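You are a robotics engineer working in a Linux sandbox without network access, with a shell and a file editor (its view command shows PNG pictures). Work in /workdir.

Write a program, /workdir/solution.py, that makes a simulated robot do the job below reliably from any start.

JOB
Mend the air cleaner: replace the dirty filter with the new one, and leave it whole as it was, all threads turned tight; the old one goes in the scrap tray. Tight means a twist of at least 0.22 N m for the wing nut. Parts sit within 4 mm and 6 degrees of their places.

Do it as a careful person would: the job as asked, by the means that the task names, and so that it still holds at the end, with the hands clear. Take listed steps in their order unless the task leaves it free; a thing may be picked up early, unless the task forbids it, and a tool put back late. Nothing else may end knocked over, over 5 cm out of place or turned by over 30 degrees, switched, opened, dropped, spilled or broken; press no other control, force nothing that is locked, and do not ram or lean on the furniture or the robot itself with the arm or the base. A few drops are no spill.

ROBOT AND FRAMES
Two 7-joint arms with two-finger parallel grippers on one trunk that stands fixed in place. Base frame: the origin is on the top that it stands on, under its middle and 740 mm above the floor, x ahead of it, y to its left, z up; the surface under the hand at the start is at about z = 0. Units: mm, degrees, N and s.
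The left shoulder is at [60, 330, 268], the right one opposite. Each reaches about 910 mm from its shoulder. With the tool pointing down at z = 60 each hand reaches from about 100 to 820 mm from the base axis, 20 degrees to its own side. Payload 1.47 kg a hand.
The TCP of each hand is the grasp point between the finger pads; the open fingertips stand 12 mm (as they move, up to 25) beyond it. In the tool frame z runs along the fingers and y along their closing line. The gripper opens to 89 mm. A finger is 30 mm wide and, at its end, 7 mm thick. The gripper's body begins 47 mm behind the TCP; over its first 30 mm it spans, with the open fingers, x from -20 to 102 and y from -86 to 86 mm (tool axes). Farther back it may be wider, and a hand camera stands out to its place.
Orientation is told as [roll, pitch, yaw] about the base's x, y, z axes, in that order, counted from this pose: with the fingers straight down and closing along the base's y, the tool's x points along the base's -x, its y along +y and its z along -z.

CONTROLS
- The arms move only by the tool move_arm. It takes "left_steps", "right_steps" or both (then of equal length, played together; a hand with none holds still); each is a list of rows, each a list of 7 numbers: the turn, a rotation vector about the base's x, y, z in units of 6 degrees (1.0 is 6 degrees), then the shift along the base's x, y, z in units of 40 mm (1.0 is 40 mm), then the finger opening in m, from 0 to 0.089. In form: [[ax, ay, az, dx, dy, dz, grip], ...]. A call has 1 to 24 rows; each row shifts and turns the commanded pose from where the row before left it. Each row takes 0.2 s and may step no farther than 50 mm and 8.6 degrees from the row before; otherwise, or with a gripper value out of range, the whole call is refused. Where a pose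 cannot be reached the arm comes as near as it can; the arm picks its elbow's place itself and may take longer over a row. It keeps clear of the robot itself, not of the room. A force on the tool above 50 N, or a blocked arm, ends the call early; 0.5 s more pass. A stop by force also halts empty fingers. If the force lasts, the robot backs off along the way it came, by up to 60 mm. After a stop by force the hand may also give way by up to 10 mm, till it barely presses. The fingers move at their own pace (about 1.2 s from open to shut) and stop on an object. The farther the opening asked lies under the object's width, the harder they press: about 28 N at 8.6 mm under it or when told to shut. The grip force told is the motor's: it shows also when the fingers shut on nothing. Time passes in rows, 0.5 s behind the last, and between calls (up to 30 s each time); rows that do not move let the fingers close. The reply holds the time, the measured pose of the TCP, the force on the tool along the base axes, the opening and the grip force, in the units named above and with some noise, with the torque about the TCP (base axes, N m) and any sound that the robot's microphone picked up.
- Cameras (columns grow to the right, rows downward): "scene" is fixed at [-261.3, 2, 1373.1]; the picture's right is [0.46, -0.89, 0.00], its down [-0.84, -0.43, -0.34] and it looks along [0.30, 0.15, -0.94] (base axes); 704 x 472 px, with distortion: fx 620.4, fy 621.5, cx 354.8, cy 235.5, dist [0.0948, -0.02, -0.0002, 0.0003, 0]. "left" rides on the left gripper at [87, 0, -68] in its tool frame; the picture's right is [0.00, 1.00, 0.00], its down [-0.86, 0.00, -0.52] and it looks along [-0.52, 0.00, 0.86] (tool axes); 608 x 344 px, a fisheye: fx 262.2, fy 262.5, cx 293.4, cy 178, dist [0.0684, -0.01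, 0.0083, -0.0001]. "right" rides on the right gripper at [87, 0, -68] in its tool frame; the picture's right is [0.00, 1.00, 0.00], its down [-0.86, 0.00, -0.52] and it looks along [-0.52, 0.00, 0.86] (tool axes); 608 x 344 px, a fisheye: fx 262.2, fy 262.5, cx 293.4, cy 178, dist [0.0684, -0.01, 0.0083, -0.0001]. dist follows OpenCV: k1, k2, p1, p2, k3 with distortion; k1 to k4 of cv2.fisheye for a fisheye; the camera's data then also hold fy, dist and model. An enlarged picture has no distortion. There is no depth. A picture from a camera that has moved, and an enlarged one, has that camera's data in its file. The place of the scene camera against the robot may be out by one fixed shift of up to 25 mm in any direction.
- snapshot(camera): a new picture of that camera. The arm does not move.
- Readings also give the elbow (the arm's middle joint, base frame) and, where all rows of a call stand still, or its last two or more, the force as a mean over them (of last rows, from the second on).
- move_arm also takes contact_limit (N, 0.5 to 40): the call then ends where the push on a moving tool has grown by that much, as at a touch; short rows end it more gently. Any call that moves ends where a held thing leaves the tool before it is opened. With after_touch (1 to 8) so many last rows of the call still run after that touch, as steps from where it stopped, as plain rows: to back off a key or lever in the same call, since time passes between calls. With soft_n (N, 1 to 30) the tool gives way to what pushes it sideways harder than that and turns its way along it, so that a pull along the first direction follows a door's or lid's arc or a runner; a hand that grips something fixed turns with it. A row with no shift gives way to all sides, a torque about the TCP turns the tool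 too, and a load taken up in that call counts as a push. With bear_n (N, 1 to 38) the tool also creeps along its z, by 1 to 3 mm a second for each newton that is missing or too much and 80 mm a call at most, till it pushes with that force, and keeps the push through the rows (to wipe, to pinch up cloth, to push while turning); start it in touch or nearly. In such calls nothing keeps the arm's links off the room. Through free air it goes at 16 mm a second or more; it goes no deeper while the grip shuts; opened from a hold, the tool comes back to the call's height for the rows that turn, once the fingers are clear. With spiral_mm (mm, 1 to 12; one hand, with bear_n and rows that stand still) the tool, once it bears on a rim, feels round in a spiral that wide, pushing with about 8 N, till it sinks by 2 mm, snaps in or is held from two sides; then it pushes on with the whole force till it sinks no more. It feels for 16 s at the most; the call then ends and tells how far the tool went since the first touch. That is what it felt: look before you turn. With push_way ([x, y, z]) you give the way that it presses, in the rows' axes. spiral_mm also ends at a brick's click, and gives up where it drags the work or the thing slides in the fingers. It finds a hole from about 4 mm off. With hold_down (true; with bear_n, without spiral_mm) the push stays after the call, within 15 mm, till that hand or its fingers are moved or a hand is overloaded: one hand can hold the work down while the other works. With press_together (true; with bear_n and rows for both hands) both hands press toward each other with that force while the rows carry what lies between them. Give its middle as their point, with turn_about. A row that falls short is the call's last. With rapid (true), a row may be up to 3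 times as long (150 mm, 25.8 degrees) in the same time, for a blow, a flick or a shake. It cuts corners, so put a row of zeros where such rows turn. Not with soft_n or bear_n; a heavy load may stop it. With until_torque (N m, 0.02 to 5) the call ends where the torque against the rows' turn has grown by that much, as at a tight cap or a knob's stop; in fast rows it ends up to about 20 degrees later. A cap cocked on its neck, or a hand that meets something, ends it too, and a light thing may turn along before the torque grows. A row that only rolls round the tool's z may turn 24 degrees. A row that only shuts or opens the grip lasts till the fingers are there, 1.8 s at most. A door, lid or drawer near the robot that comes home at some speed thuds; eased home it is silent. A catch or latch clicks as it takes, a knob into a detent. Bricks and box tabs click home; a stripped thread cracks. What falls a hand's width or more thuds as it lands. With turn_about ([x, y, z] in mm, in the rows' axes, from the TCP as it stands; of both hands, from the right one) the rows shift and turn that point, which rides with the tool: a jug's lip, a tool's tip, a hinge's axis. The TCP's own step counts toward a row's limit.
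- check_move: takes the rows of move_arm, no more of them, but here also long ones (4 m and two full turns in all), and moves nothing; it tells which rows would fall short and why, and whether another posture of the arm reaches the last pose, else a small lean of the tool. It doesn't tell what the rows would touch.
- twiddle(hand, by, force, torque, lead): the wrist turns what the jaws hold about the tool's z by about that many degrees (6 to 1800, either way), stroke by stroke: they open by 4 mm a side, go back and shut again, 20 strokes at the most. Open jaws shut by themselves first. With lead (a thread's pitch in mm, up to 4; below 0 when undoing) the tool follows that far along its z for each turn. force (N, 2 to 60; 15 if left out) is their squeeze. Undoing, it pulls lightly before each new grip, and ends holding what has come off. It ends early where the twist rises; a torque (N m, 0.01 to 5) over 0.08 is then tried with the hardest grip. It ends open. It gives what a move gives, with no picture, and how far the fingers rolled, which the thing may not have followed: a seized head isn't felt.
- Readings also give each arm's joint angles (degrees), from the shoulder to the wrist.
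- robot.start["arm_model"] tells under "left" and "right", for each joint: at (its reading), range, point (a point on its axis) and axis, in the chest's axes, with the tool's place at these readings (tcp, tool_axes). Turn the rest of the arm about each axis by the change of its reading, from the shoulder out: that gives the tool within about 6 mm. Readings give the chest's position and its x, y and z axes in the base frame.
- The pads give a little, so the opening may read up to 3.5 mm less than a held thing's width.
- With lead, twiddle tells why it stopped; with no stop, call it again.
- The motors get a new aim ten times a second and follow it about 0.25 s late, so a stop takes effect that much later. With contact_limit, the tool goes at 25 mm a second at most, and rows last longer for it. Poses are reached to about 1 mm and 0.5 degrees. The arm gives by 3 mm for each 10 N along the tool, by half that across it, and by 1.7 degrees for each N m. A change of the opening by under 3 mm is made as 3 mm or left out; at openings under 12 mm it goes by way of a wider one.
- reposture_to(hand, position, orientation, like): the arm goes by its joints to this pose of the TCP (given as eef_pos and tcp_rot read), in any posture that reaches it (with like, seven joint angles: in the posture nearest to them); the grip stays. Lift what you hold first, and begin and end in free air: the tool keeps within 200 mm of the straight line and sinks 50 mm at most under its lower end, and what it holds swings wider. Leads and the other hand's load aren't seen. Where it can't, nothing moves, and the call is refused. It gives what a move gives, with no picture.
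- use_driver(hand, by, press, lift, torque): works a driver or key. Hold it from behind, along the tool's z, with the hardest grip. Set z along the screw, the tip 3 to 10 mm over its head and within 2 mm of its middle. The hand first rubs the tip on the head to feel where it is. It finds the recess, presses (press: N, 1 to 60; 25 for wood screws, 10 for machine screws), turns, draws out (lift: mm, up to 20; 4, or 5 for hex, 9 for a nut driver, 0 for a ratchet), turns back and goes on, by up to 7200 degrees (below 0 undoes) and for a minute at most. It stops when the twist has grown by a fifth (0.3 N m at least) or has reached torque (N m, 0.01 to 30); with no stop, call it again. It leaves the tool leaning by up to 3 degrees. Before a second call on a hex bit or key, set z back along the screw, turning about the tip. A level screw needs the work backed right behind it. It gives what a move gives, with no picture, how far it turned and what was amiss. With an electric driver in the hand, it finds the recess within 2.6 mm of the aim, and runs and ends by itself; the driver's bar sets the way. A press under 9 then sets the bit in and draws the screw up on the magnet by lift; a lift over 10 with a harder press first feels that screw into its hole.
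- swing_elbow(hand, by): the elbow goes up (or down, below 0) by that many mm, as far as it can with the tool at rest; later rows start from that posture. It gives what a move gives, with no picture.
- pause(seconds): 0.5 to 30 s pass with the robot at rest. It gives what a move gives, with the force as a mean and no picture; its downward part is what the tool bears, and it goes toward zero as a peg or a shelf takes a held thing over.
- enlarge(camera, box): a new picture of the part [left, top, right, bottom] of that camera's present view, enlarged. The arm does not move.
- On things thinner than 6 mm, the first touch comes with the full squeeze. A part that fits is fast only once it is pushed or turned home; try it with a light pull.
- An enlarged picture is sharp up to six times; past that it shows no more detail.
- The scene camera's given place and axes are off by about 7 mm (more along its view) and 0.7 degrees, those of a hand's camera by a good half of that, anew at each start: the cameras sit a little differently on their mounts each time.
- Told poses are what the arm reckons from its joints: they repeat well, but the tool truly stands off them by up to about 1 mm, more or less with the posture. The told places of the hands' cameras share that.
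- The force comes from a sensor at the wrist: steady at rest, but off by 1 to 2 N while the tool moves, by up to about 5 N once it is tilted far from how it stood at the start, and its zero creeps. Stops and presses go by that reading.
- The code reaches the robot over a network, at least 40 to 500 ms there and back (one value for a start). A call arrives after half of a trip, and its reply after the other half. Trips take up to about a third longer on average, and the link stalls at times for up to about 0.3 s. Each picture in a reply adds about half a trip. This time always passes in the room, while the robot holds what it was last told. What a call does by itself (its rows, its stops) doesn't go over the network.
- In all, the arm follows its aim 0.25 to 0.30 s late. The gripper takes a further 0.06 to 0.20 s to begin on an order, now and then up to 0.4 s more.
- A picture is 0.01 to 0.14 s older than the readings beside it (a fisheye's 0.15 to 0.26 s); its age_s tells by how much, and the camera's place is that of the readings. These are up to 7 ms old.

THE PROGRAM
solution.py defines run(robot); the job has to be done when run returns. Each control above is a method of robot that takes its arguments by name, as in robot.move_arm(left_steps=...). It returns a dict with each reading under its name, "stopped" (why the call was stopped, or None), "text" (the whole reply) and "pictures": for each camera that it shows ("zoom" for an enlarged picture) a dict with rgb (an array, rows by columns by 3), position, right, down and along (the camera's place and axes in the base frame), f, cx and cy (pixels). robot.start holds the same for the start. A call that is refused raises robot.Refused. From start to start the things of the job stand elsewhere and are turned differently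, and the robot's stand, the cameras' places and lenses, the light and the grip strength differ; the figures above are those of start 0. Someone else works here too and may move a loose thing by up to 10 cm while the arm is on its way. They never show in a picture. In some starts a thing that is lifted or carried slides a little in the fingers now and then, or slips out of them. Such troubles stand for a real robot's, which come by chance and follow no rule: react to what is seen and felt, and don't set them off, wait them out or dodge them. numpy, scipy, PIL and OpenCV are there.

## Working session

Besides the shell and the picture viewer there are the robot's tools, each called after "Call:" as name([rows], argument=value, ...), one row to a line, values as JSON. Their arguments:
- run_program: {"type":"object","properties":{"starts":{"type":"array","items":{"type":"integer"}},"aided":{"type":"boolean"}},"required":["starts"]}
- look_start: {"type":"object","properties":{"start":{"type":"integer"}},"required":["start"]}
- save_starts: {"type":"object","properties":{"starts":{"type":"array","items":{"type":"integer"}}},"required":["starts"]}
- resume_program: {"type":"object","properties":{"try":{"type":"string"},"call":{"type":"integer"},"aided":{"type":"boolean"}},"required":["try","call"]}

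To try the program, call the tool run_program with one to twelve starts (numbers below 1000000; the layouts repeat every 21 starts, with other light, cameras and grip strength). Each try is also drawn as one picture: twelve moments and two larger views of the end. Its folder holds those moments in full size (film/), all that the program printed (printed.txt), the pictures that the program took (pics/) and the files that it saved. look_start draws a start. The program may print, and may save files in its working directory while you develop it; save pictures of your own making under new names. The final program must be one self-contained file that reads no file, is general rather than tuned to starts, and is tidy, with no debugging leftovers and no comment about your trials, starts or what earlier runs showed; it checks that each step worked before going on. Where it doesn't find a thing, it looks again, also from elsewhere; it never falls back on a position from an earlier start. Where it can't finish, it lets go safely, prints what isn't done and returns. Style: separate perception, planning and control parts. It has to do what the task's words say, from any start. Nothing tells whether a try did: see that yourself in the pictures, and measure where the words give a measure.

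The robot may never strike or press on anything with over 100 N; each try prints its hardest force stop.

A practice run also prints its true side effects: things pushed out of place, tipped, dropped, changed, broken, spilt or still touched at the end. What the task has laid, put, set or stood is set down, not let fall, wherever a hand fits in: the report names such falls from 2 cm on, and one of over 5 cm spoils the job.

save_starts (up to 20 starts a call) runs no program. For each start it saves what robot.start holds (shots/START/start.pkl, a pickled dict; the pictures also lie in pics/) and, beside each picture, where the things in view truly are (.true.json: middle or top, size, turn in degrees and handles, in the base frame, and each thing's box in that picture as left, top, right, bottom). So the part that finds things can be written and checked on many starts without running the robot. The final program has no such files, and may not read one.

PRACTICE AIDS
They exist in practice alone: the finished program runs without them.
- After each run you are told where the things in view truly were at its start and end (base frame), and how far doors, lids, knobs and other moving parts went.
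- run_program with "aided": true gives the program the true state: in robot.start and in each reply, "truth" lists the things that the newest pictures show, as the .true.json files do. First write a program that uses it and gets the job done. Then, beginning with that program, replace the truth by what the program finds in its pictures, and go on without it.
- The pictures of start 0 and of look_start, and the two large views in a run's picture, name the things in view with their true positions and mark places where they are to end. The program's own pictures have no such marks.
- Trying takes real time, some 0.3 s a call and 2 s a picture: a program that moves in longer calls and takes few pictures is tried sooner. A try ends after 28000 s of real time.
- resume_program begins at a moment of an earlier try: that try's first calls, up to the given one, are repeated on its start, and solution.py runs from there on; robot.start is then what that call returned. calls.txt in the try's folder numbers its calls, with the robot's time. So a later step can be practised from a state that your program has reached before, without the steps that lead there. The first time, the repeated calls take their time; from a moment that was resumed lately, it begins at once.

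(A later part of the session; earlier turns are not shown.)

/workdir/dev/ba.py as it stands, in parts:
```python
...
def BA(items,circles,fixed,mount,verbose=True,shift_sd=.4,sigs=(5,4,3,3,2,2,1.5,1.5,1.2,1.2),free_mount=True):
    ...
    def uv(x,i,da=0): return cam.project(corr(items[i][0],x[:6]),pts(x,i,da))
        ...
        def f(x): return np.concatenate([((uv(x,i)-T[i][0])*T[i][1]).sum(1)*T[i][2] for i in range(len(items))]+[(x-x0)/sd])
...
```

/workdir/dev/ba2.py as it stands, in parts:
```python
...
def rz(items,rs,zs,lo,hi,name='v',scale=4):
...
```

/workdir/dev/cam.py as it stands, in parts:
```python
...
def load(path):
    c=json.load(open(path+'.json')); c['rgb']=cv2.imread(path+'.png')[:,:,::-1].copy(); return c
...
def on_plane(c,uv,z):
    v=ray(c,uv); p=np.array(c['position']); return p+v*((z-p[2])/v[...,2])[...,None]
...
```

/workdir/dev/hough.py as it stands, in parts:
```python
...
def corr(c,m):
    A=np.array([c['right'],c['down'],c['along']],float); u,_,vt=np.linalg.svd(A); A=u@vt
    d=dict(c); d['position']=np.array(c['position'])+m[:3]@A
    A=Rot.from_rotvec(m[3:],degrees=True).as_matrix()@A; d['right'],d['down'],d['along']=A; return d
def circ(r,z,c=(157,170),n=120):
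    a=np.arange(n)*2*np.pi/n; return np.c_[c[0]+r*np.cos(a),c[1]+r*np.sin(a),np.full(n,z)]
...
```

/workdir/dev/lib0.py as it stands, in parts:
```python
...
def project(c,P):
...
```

View /workdir/dev/v.png

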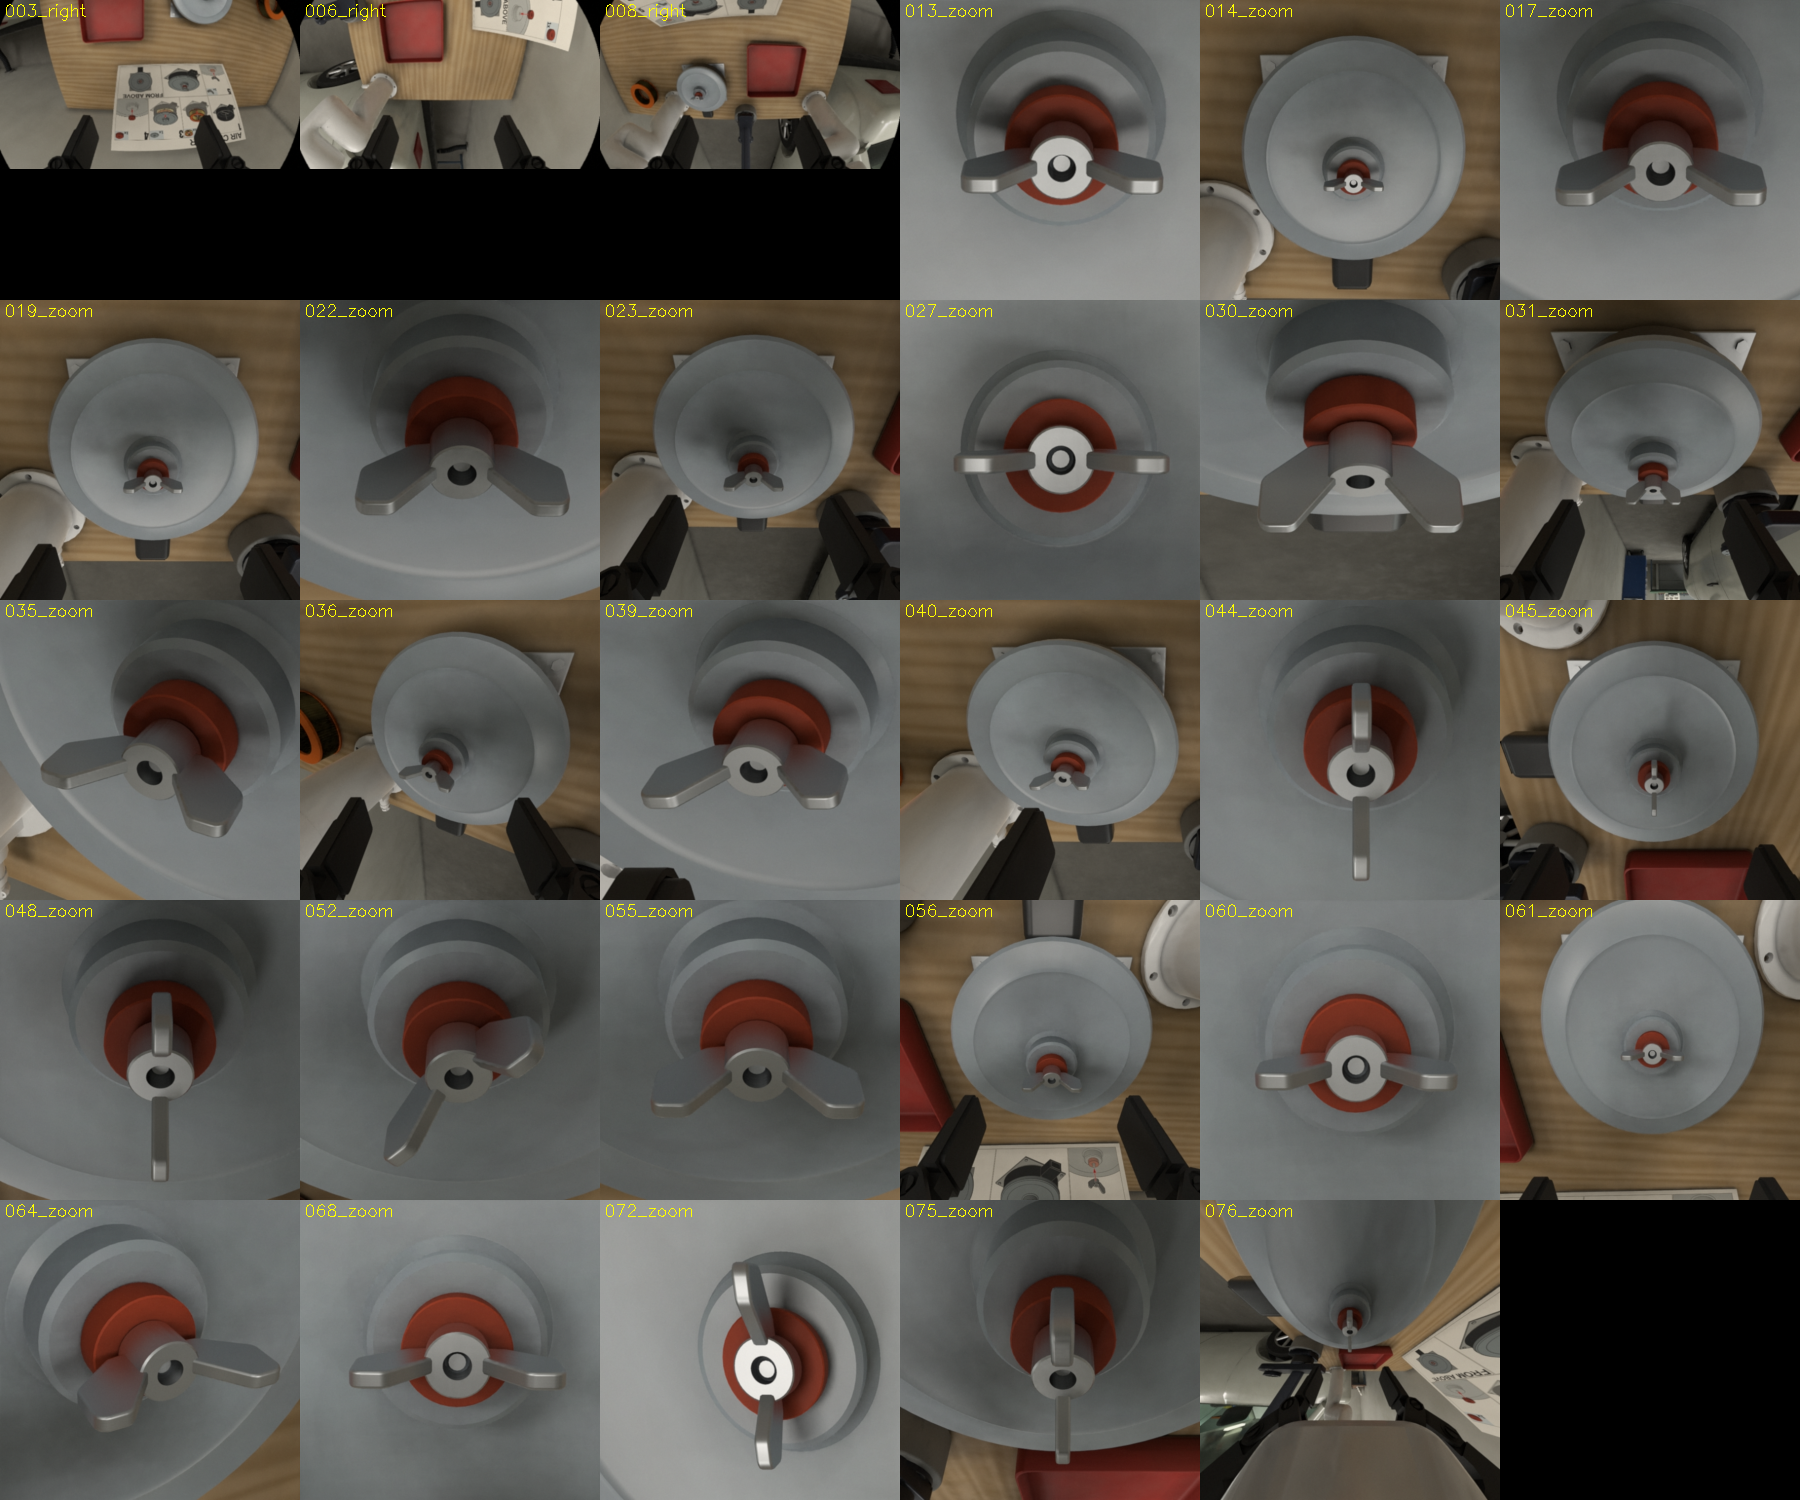

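```bash
cd /workdir/dev; cat > ba3.py <<'E'
from ba2 import *
import pickle
np.set_printoptions(precision=2,suppress=True,linewidth=200)
L=[(13,1061-900,167),(17,1660-1500,172),(22,461-300,473-300),(27,1060-900,459-300),(30,1360-1200,481-300),(35,149,772-600),(39,752-600,771-600),(44,1361-1200,774-600),(48,160,1076-900),(52,458-300,1077-900),(55,757-600,1074-900),(60,1356-1200,1068-900),(64,170,1371-1200),(68,457-300,1365-1200),(72,764-600,1370-1200),(75,1063-900,1380-1200)]
P=[pic('018',n) for n,_,_ in L]; U=np.array([l[1:] for l in L])*608/300
r=least_squares(lambda x: np.r_[np.ravel([(cam.project(corr(c,x[:6]),x[6:9])-u)*np.linalg.norm(c['position']-x[6:9])/c['f'] for c,u in zip(P,U)])/.3,x[:3]/10,x[3:6]/1],[0]*6+[157,170,107]); print(r.x,(r.fun*.3).round(1))
J=r.jac; print('sd',np.sqrt(np.diag(np.linalg.inv(J.T@J))))
C=np.r_[r.x[6:8],0]; z=r.x[8]
items=[(p,C,[('hole',90,270),('hub',130,230)]) for p in P]
x,o=BA(items,dict(hole=(3.3,z),hub=(7.3,z)),{('hole','z'),('hub','z')},r.x[:6],free_mount=False,shift_sd=.2,sigs=(5,4,3,3,2,2,1.5,1.5))
S=x[10:].reshape(-1,3)
rz([(o[i][0],C+S[i]) for i in range(len(P))],np.arange(1,32,.2),np.arange(62,112,.2),-110,110)
big={14:0,19:1,23:2,31:4,36:5,40:6,45:7,56:10,61:11}
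rz([(corr(pic('018',n),x[:6]),C+S[i]) for n,i in big.items()],np.arange(70,104,.25),np.arange(45,80,.25),-180,180,'v2')
pickle.dump((x[:6],C,[(o[i][0],C+S[i]) for i in range(len(P))]),open('ba3.pkl','wb'))
a=cv2.imread('v.png'); b=cv2.imread('v2.png'); cv2.imwrite('v.png',np.hstack([a,np.pad(b,((0,a.shape[0]-b.shape[0]),(0,0),(0,0)))]))
E
python ba3.py
```

```text
[ -2.28  -1.12   5.47  -0.26  -0.23   0.26 157.32 168.73 106.12] [-0.1  0.2 -0.1  0.1  0.3 -0.   0.1  0.1  0.1 -0.1  0.1  0.1  0.3 -0.2 -0.3 -0.1  0.1 -0.2 -0.1 -0.1 -0.1  0.5 -0.2  0.3  0.3  0.2 -0.1 -0.2 -0.1 -0.4 -0.2 -0.1 -0.1 -0.   0.2 -0.1 -0.1  0.1]
sd [0.34 0.41 0.41 0.12 0.12 0.12 0.09 0.09 0.32]
mount [-2.28 -1.12  5.47 -0.26 -0.23  0.26] rms 0.33 w [0.8, 0.8, 0.79, 0.8, 0.77, 0.75, 0.76, 0.73, 0.73, 0.7, 0.78, 0.79, 0.72, 0.78, 0.8, 0.72]
hole [  3.33 106.12]
hub [  7.5  106.12]
[[-0.08, -0.23, 0.03], [-0.1, -0.18, 0.03], [-0.2, 0.1, 0.2], [-0.14, -0.06, 0.01], [-0.11, 0.01, 0.2], [-0.08, -0.03, 0.04], [-0.34, -0.09, 0.17], [0.26, -0.22, 0.1], [-0.04, -0.32, 0.23], [0.32, -0.04, 0.18], [0.07, 0.09, 0.05], [0.07, 0.11, 0.06], [0.13, -0.17, -0.03], [0.42, 0.08, 0.26], [-0.05, -0.33, 0.03], [0.12, -0.02, 0.0]]
[(3.4, 106.2, 0.88), (7.4, 106.2, 0.67), (7.6, 105.4, 0.67), (14.2, 85.8, 0.67), (14.0, 93.6, 0.62), (7.8, 94.4, 0.61), (2.2, 104.6, 0.6), (24.0, 83.0, 0.57), (22.0, 85.0, 0.5), (1.8, 98.4, 0.49), (24.2, 70.4, 0.42), (28.0, 67.2, 0.41), (8.0, 99.6, 0.39), (6.4, 98.2, 0.38), (1.6, 74.2, 0.38), (5.0, 90.0, 0.37)]
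[(99.75, 64.0, 0.77), (96.75, 67.5, 0.74), (77.25, 68.5, 0.59), (98.25, 78.0, 0.34), (102.0, 45.0, 0.31), (102.25, 46.5, 0.31), (101.75, 71.75, 0.29), (98.5, 47.5, 0.29), (103.25, 69.5, 0.28), (103.5, 78.25, 0.27), (83.5, 79.5, 0.25), (91.0, 50.75, 0.22), (93.0, 49.75, 0.22), (95.0, 47.0, 0.21), (76.75, 49.5, 0.19), (76.5, 45.25, 0.19)]
```

```bash
cd /workdir/dev; cat > ba4.py <<'E'
from ba2 import *
import pickle
m,C,V=pickle.load(open('ba3.pkl','rb'))
def rect(c,C,f,us,vs):
    U,W=np.meshgrid(us,vs); uv=cam.project(c,C+f(U,W)).astype(np.float32); im=cv2.remap(c['rgb'][:,:,::-1].copy(),uv[...,0],uv[...,1],cv2.INTER_CUBIC)
    im=np.clip(im*1.7,0,255).astype(np.uint8)
    for u in np.arange(np.ceil(min(us)/5)*5,max(us),5):
        for v in np.arange(np.ceil(min(vs)/5)*5,max(vs),5):
            p=(int(np.argmin(abs(us-u))),int(np.argmin(abs(vs-v)))); cv2.circle(im,p,1,(0,255,0),-1)
    return im
us=np.arange(-26,26,.06); vs=np.arange(27,-3,-.06)
a=rect(*V[4],lambda u,v:np.stack([np.full_like(u,1.7),u,v+94.3],-1),us,vs)
b=rect(*V[10],lambda u,v:np.stack([np.full_like(u,-1.7),u,v+94.3],-1),us,vs)
c=rect(*V[3],lambda u,v:np.stack([v-12,u,np.full_like(u,118)],-1),us,vs)
d=rect(*V[12],lambda u,v:np.stack([np.full_like(u,-1.7),u,v+94.3],-1),us,vs)
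cv2.imwrite('v.png',np.vstack([np.hstack([a,b]),np.hstack([c,d])]))
print('dirty+pan'); its=[(corr(pic('010',215),m),C),(corr(pic('010',214),m),C)]+[(corr(pic('011',n),m),C) for n in []]
rz(its,np.arange(25,104,.25),np.arange(5,75,.25),-180,180,'v2')
rz([(corr(pic('010',216),m),C)],np.arange(1,50,.25),np.arange(5,110,.25),-180,180,'v2')
print('lid'); rz([(corr(pic('018',n),m),V[i][1]) for n,i in {23:2,31:4,36:5,56:10}.items()],np.arange(90,104,.25),np.arange(45,80,.25),-50,50,'v2')
E
python ba4.py; ls ../runs/011_start0/pics/*.png
```

```text
dirty+pan
[(92.5, 58.25, 0.88), (95.75, 56.25, 0.82), (70.5, 62.5, 0.8), (48.0, 62.5, 0.77), (42.5, 25.0, 0.75), (33.0, 22.25, 0.71), (44.25, 70.25, 0.63), (36.0, 37.25, 0.62), (30.75, 47.0, 0.51), (31.25, 46.0, 0.51), (32.5, 44.0, 0.51), (34.0, 30.75, 0.51), (99.25, 27.25, 0.5), (39.5, 8.5, 0.49), (25.0, 57.5, 0.49), (78.0, 74.75, 0.49)]
[(2.25, 102.5, 0.82), (2.25, 23.0, 0.76), (1.0, 12.0, 0.71), (3.0, 100.5, 0.69), (2.0, 65.0, 0.69), (2.75, 34.5, 0.69), (1.0, 15.5, 0.68), (2.5, 28.0, 0.66), (2.75, 31.5, 0.66), (2.25, 39.5, 0.64), (1.0, 8.5, 0.63), (3.75, 28.75, 0.62), (2.0, 46.75, 0.61), (2.0, 51.75, 0.61), (2.75, 73.75, 0.6), (2.0, 48.0, 0.6)]
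lid
[(100.5, 59.0, 0.75), (99.75, 64.5, 0.74), (96.75, 67.5, 0.65), (98.5, 72.75, 0.53), (102.0, 46.0, 0.52), (101.75, 47.5, 0.51), (97.75, 77.75, 0.48), (98.75, 49.25, 0.47), (98.0, 58.0, 0.45), (95.5, 79.75, 0.44), (96.0, 75.5, 0.43), (95.75, 76.75, 0.43), (102.0, 64.25, 0.36), (103.75, 69.5, 0.33), (103.0, 77.0, 0.3), (94.5, 45.5, 0.19)]
../runs/011_start0/pics/217_zoom.png
../runs/011_start0/pics/226_right.png
../runs/011_start0/pics/230_right.png
../runs/011_start0/pics/233_right.png
../runs/011_start0/pics/241_right.png
../runs/011_start0/pics/244_zoom.png
../runs/011_start0/pics/246_zoom.png
../runs/011_start0/pics/251_left.png
```

View /workdir/dev/v.png

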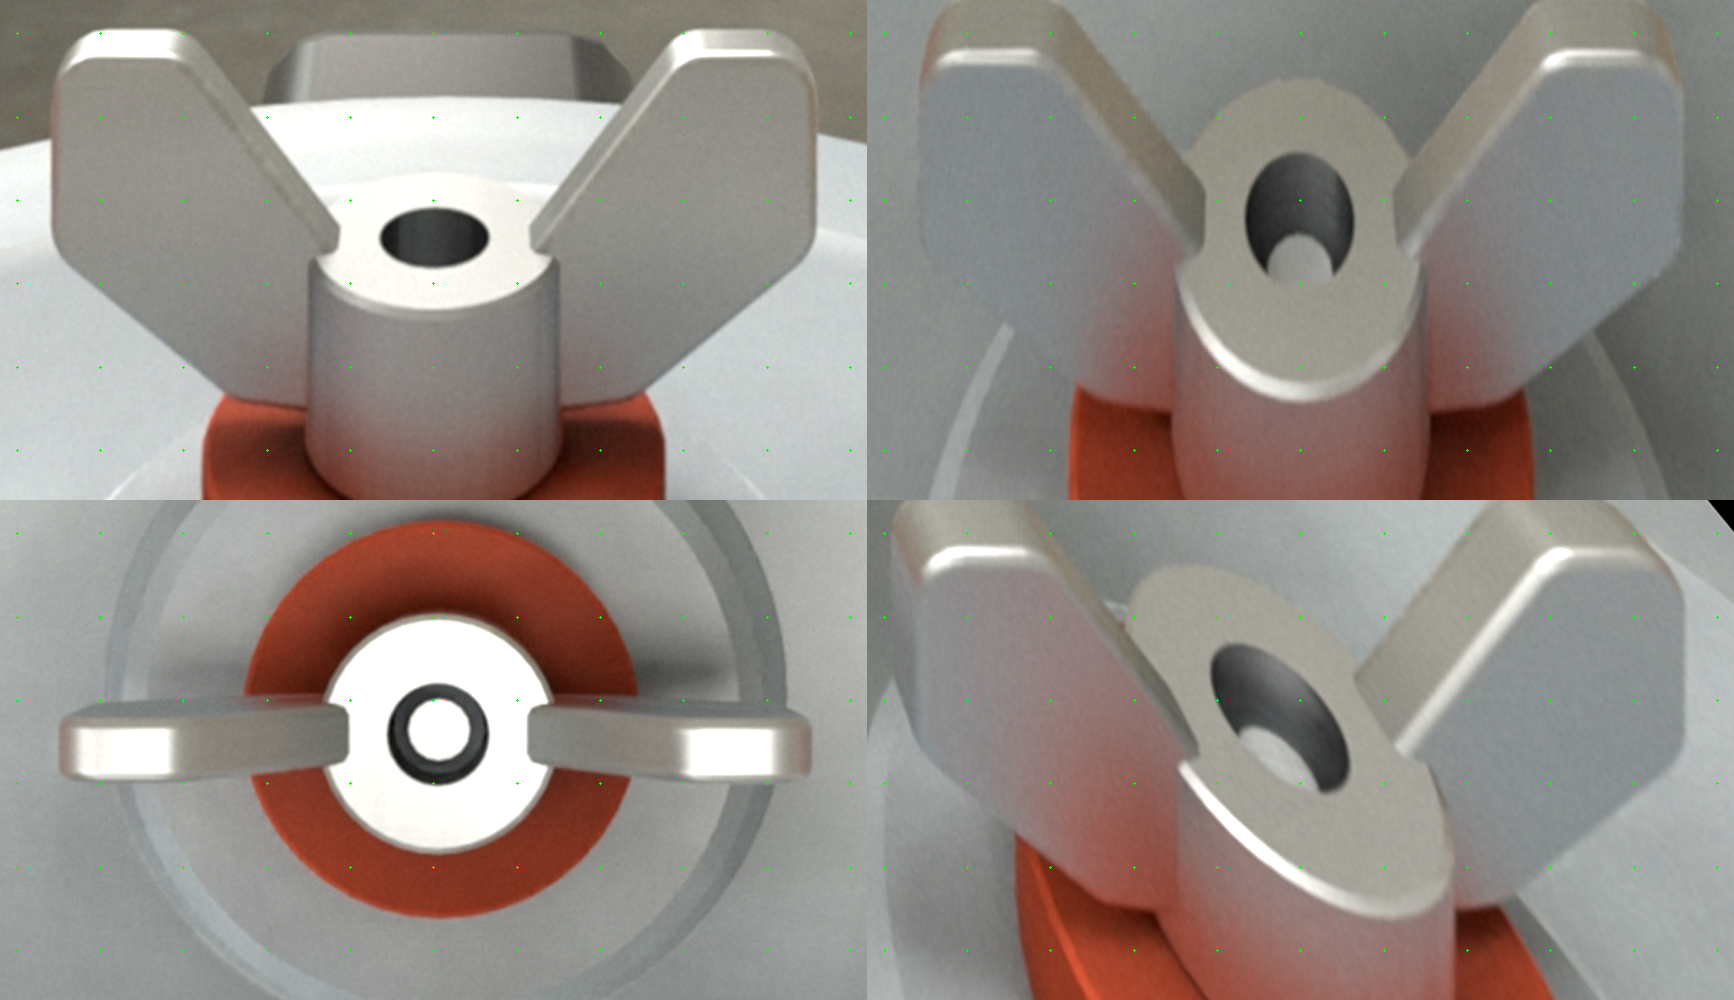

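```bash
cd /workdir/dev; cat > ba5.py <<'E'
from ba2 import *
import pickle,json
np.set_printoptions(precision=2,suppress=True,linewidth=200)
m,C,V=pickle.load(open('ba3.pkl','rb'))
# washer on table
c=corr(pic('010',189),m); p=cam.on_plane(c,np.array([608-400,612-400])*608/400,8.3); print(p)
x,o=BA([(c,np.r_[p[:2],0],[('wt',100,260)])],dict(wt=(13.7,8.3)),{('wt','z')},np.zeros(6),free_mount=False,shift_sd=.5)
rz([(c,np.r_[p[:2],0]+x[8:])],np.arange(1,17,.1),np.arange(-3,12,.1),-180,180)
rz([(c,np.r_[p[:2],0]+x[8:])],np.arange(1,17,.1),np.arange(-3,12,.1),-70,70)
print('filter')
rz([(corr(pic('010',215),m),C),(corr(pic('011',244),m),C),(corr(pic('011',217),m),C)][::2],np.arange(40,104,.25),np.arange(45,75,.25),-180,180,'v2')
def lc(rgb): rgb=np.maximum(rgb,1.); return np.array([np.log(rgb[0]/rgb[1]),np.log(rgb[1]/rgb[2]),np.log(rgb[1])])
def samp(c,P):
    uv=cam.project(c,P); h,w=c['rgb'].shape[:2]; ok=(uv[:,0]>20)&(uv[:,0]<w-20)&(uv[:,1]>1)&(uv[:,1]<h-2)
    if ok.sum()<4: return None
    return lc(np.median(c['rgb'][uv[ok,1].round().astype(int),uv[ok,0].round().astype(int)],0))
out={}
for s in list(range(23))+[42]:
  for h in ('left','right'):
    c=cam.load(f'../shots/{s}/pics/000_{h}'); T={t['name']:t for t in json.load(open(f'../shots/{s}/pics/000_{h}.true.json'))['things']}
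    g=np.array([[x,y,0] for x in range(350,640,20) for y in (range(560,740,20) if h=='left' else range(-380,-200,20))]); w=samp(c,g); out.setdefault('wood',[]).append(w)
    for n,r,z in (('new filter',58,50),('air cleaner lid',60,69),('scrap tray',60,4)):
        if n in T:
            v=samp(c,circ(r,z,T[n]['centre']))
            if v is not None: out.setdefault(n,[]).append(v-w)
    if 'air cleaner leaflet' in T and h=='right':
        t=T['air cleaner leaflet']; a=np.radians(t['yaw']); e=np.array([np.cos(a),np.sin(a),0]); n=np.array([-e[1],e[0],0])
        v=samp(c,np.array([np.r_[t['centre'][:2],0]+e*u-n*96*(1-k)+[0,0,265*k] for u in range(-190,200,20) for k in np.arange(.05,.9,.1)]))
        out.setdefault('leaflet',[]).append(v-w)
for k,v in out.items(): v=np.array(v); print(k,len(v),np.median(v,0),v.min(0),v.max(0))
c=corr(pic('010',215),m); w=samp(c,np.array([[x,y,0] for x in range(270,300,5) for y in range(60,140,10)])); print('dirty',samp(c,circ(58,64))-w)
c=corr(pic('010',189),m); w=samp(c,circ(28,0,p)); print('washer',samp(c,circ(10,8,p))-w)
E
python ba5.py
```

```text
[ 341.78 -339.68    8.3 ]
mount [ 0. -0.  0. -0. -0.  0.] rms 0.15 w [0.8]
wt [13.96  8.3 ]
[[-0.35, -0.02, 0.23]]
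[(3.5, 7.2, 0.87), (13.9, 8.3, 0.82), (13.6, 8.9, 0.81), (5.0, 8.8, 0.78), (1.9, 3.9, 0.55), (3.7, 10.9, 0.5), (16.3, 4.9, 0.49), (2.5, 9.1, 0.48), (3.2, 11.5, 0.47), (1.0, 11.2, 0.46), (1.0, 2.2, 0.46), (15.6, 5.8, 0.45), (14.0, 0.2, 0.44), (1.5, 10.5, 0.43), (13.1, -2.4, 0.42), (1.0, 1.2, 0.41)]
[(3.5, 7.2, 0.9), (1.0, 3.1, 0.87), (13.6, 8.9, 0.8), (13.8, 8.0, 0.78), (5.4, 10.1, 0.75), (13.9, -0.1, 0.71), (9.8, 0.9, 0.57), (8.2, -2.1, 0.55), (8.6, -1.3, 0.55), (8.9, -0.8, 0.55), (3.8, 11.0, 0.4), (16.9, -3.0, 0.36), (1.0, 6.9, 0.36), (1.0, 8.0, 0.33), (16.4, -0.5, 0.29), (16.0, -1.3, 0.29)]
filter
[(48.0, 63.25, 0.59), (47.75, 59.5, 0.58), (44.0, 71.25, 0.47), (45.0, 69.75, 0.46), (42.5, 71.25, 0.45), (42.5, 73.25, 0.45), (70.5, 62.75, 0.45), (92.5, 58.25, 0.44), (41.25, 72.75, 0.43), (96.0, 56.25, 0.41), (95.5, 58.25, 0.4), (43.0, 66.75, 0.39), (41.5, 68.75, 0.38), (40.25, 70.5, 0.35), (40.0, 51.5, 0.26), (40.0, 45.0, 0.26)]
wood 48 [0.2  0.33 4.68] [0.11 0.26 4.2 ] [0.25 0.43 4.91]
new filter 39 [ 0.53  0.69 -0.33] [ 0.29  0.21 -1.54] [ 0.6   1.74 -0.08]
air cleaner lid 18 [-0.22 -0.35  0.49] [-0.24 -0.37  0.03] [-0.15 -0.29  0.65]
scrap tray 28 [ 0.56 -0.24 -0.5 ] [-0.18 -0.27 -1.18] [ 0.87 -0.06  0.33]
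leaflet 24 [-0.14 -0.24  0.21] [-0.16 -0.27  0.09] [-0.11 -0.21  0.37]
dirty [ 0.09 -0.04 -0.87]
washer [ 0.61  0.   -0.6 ]
```

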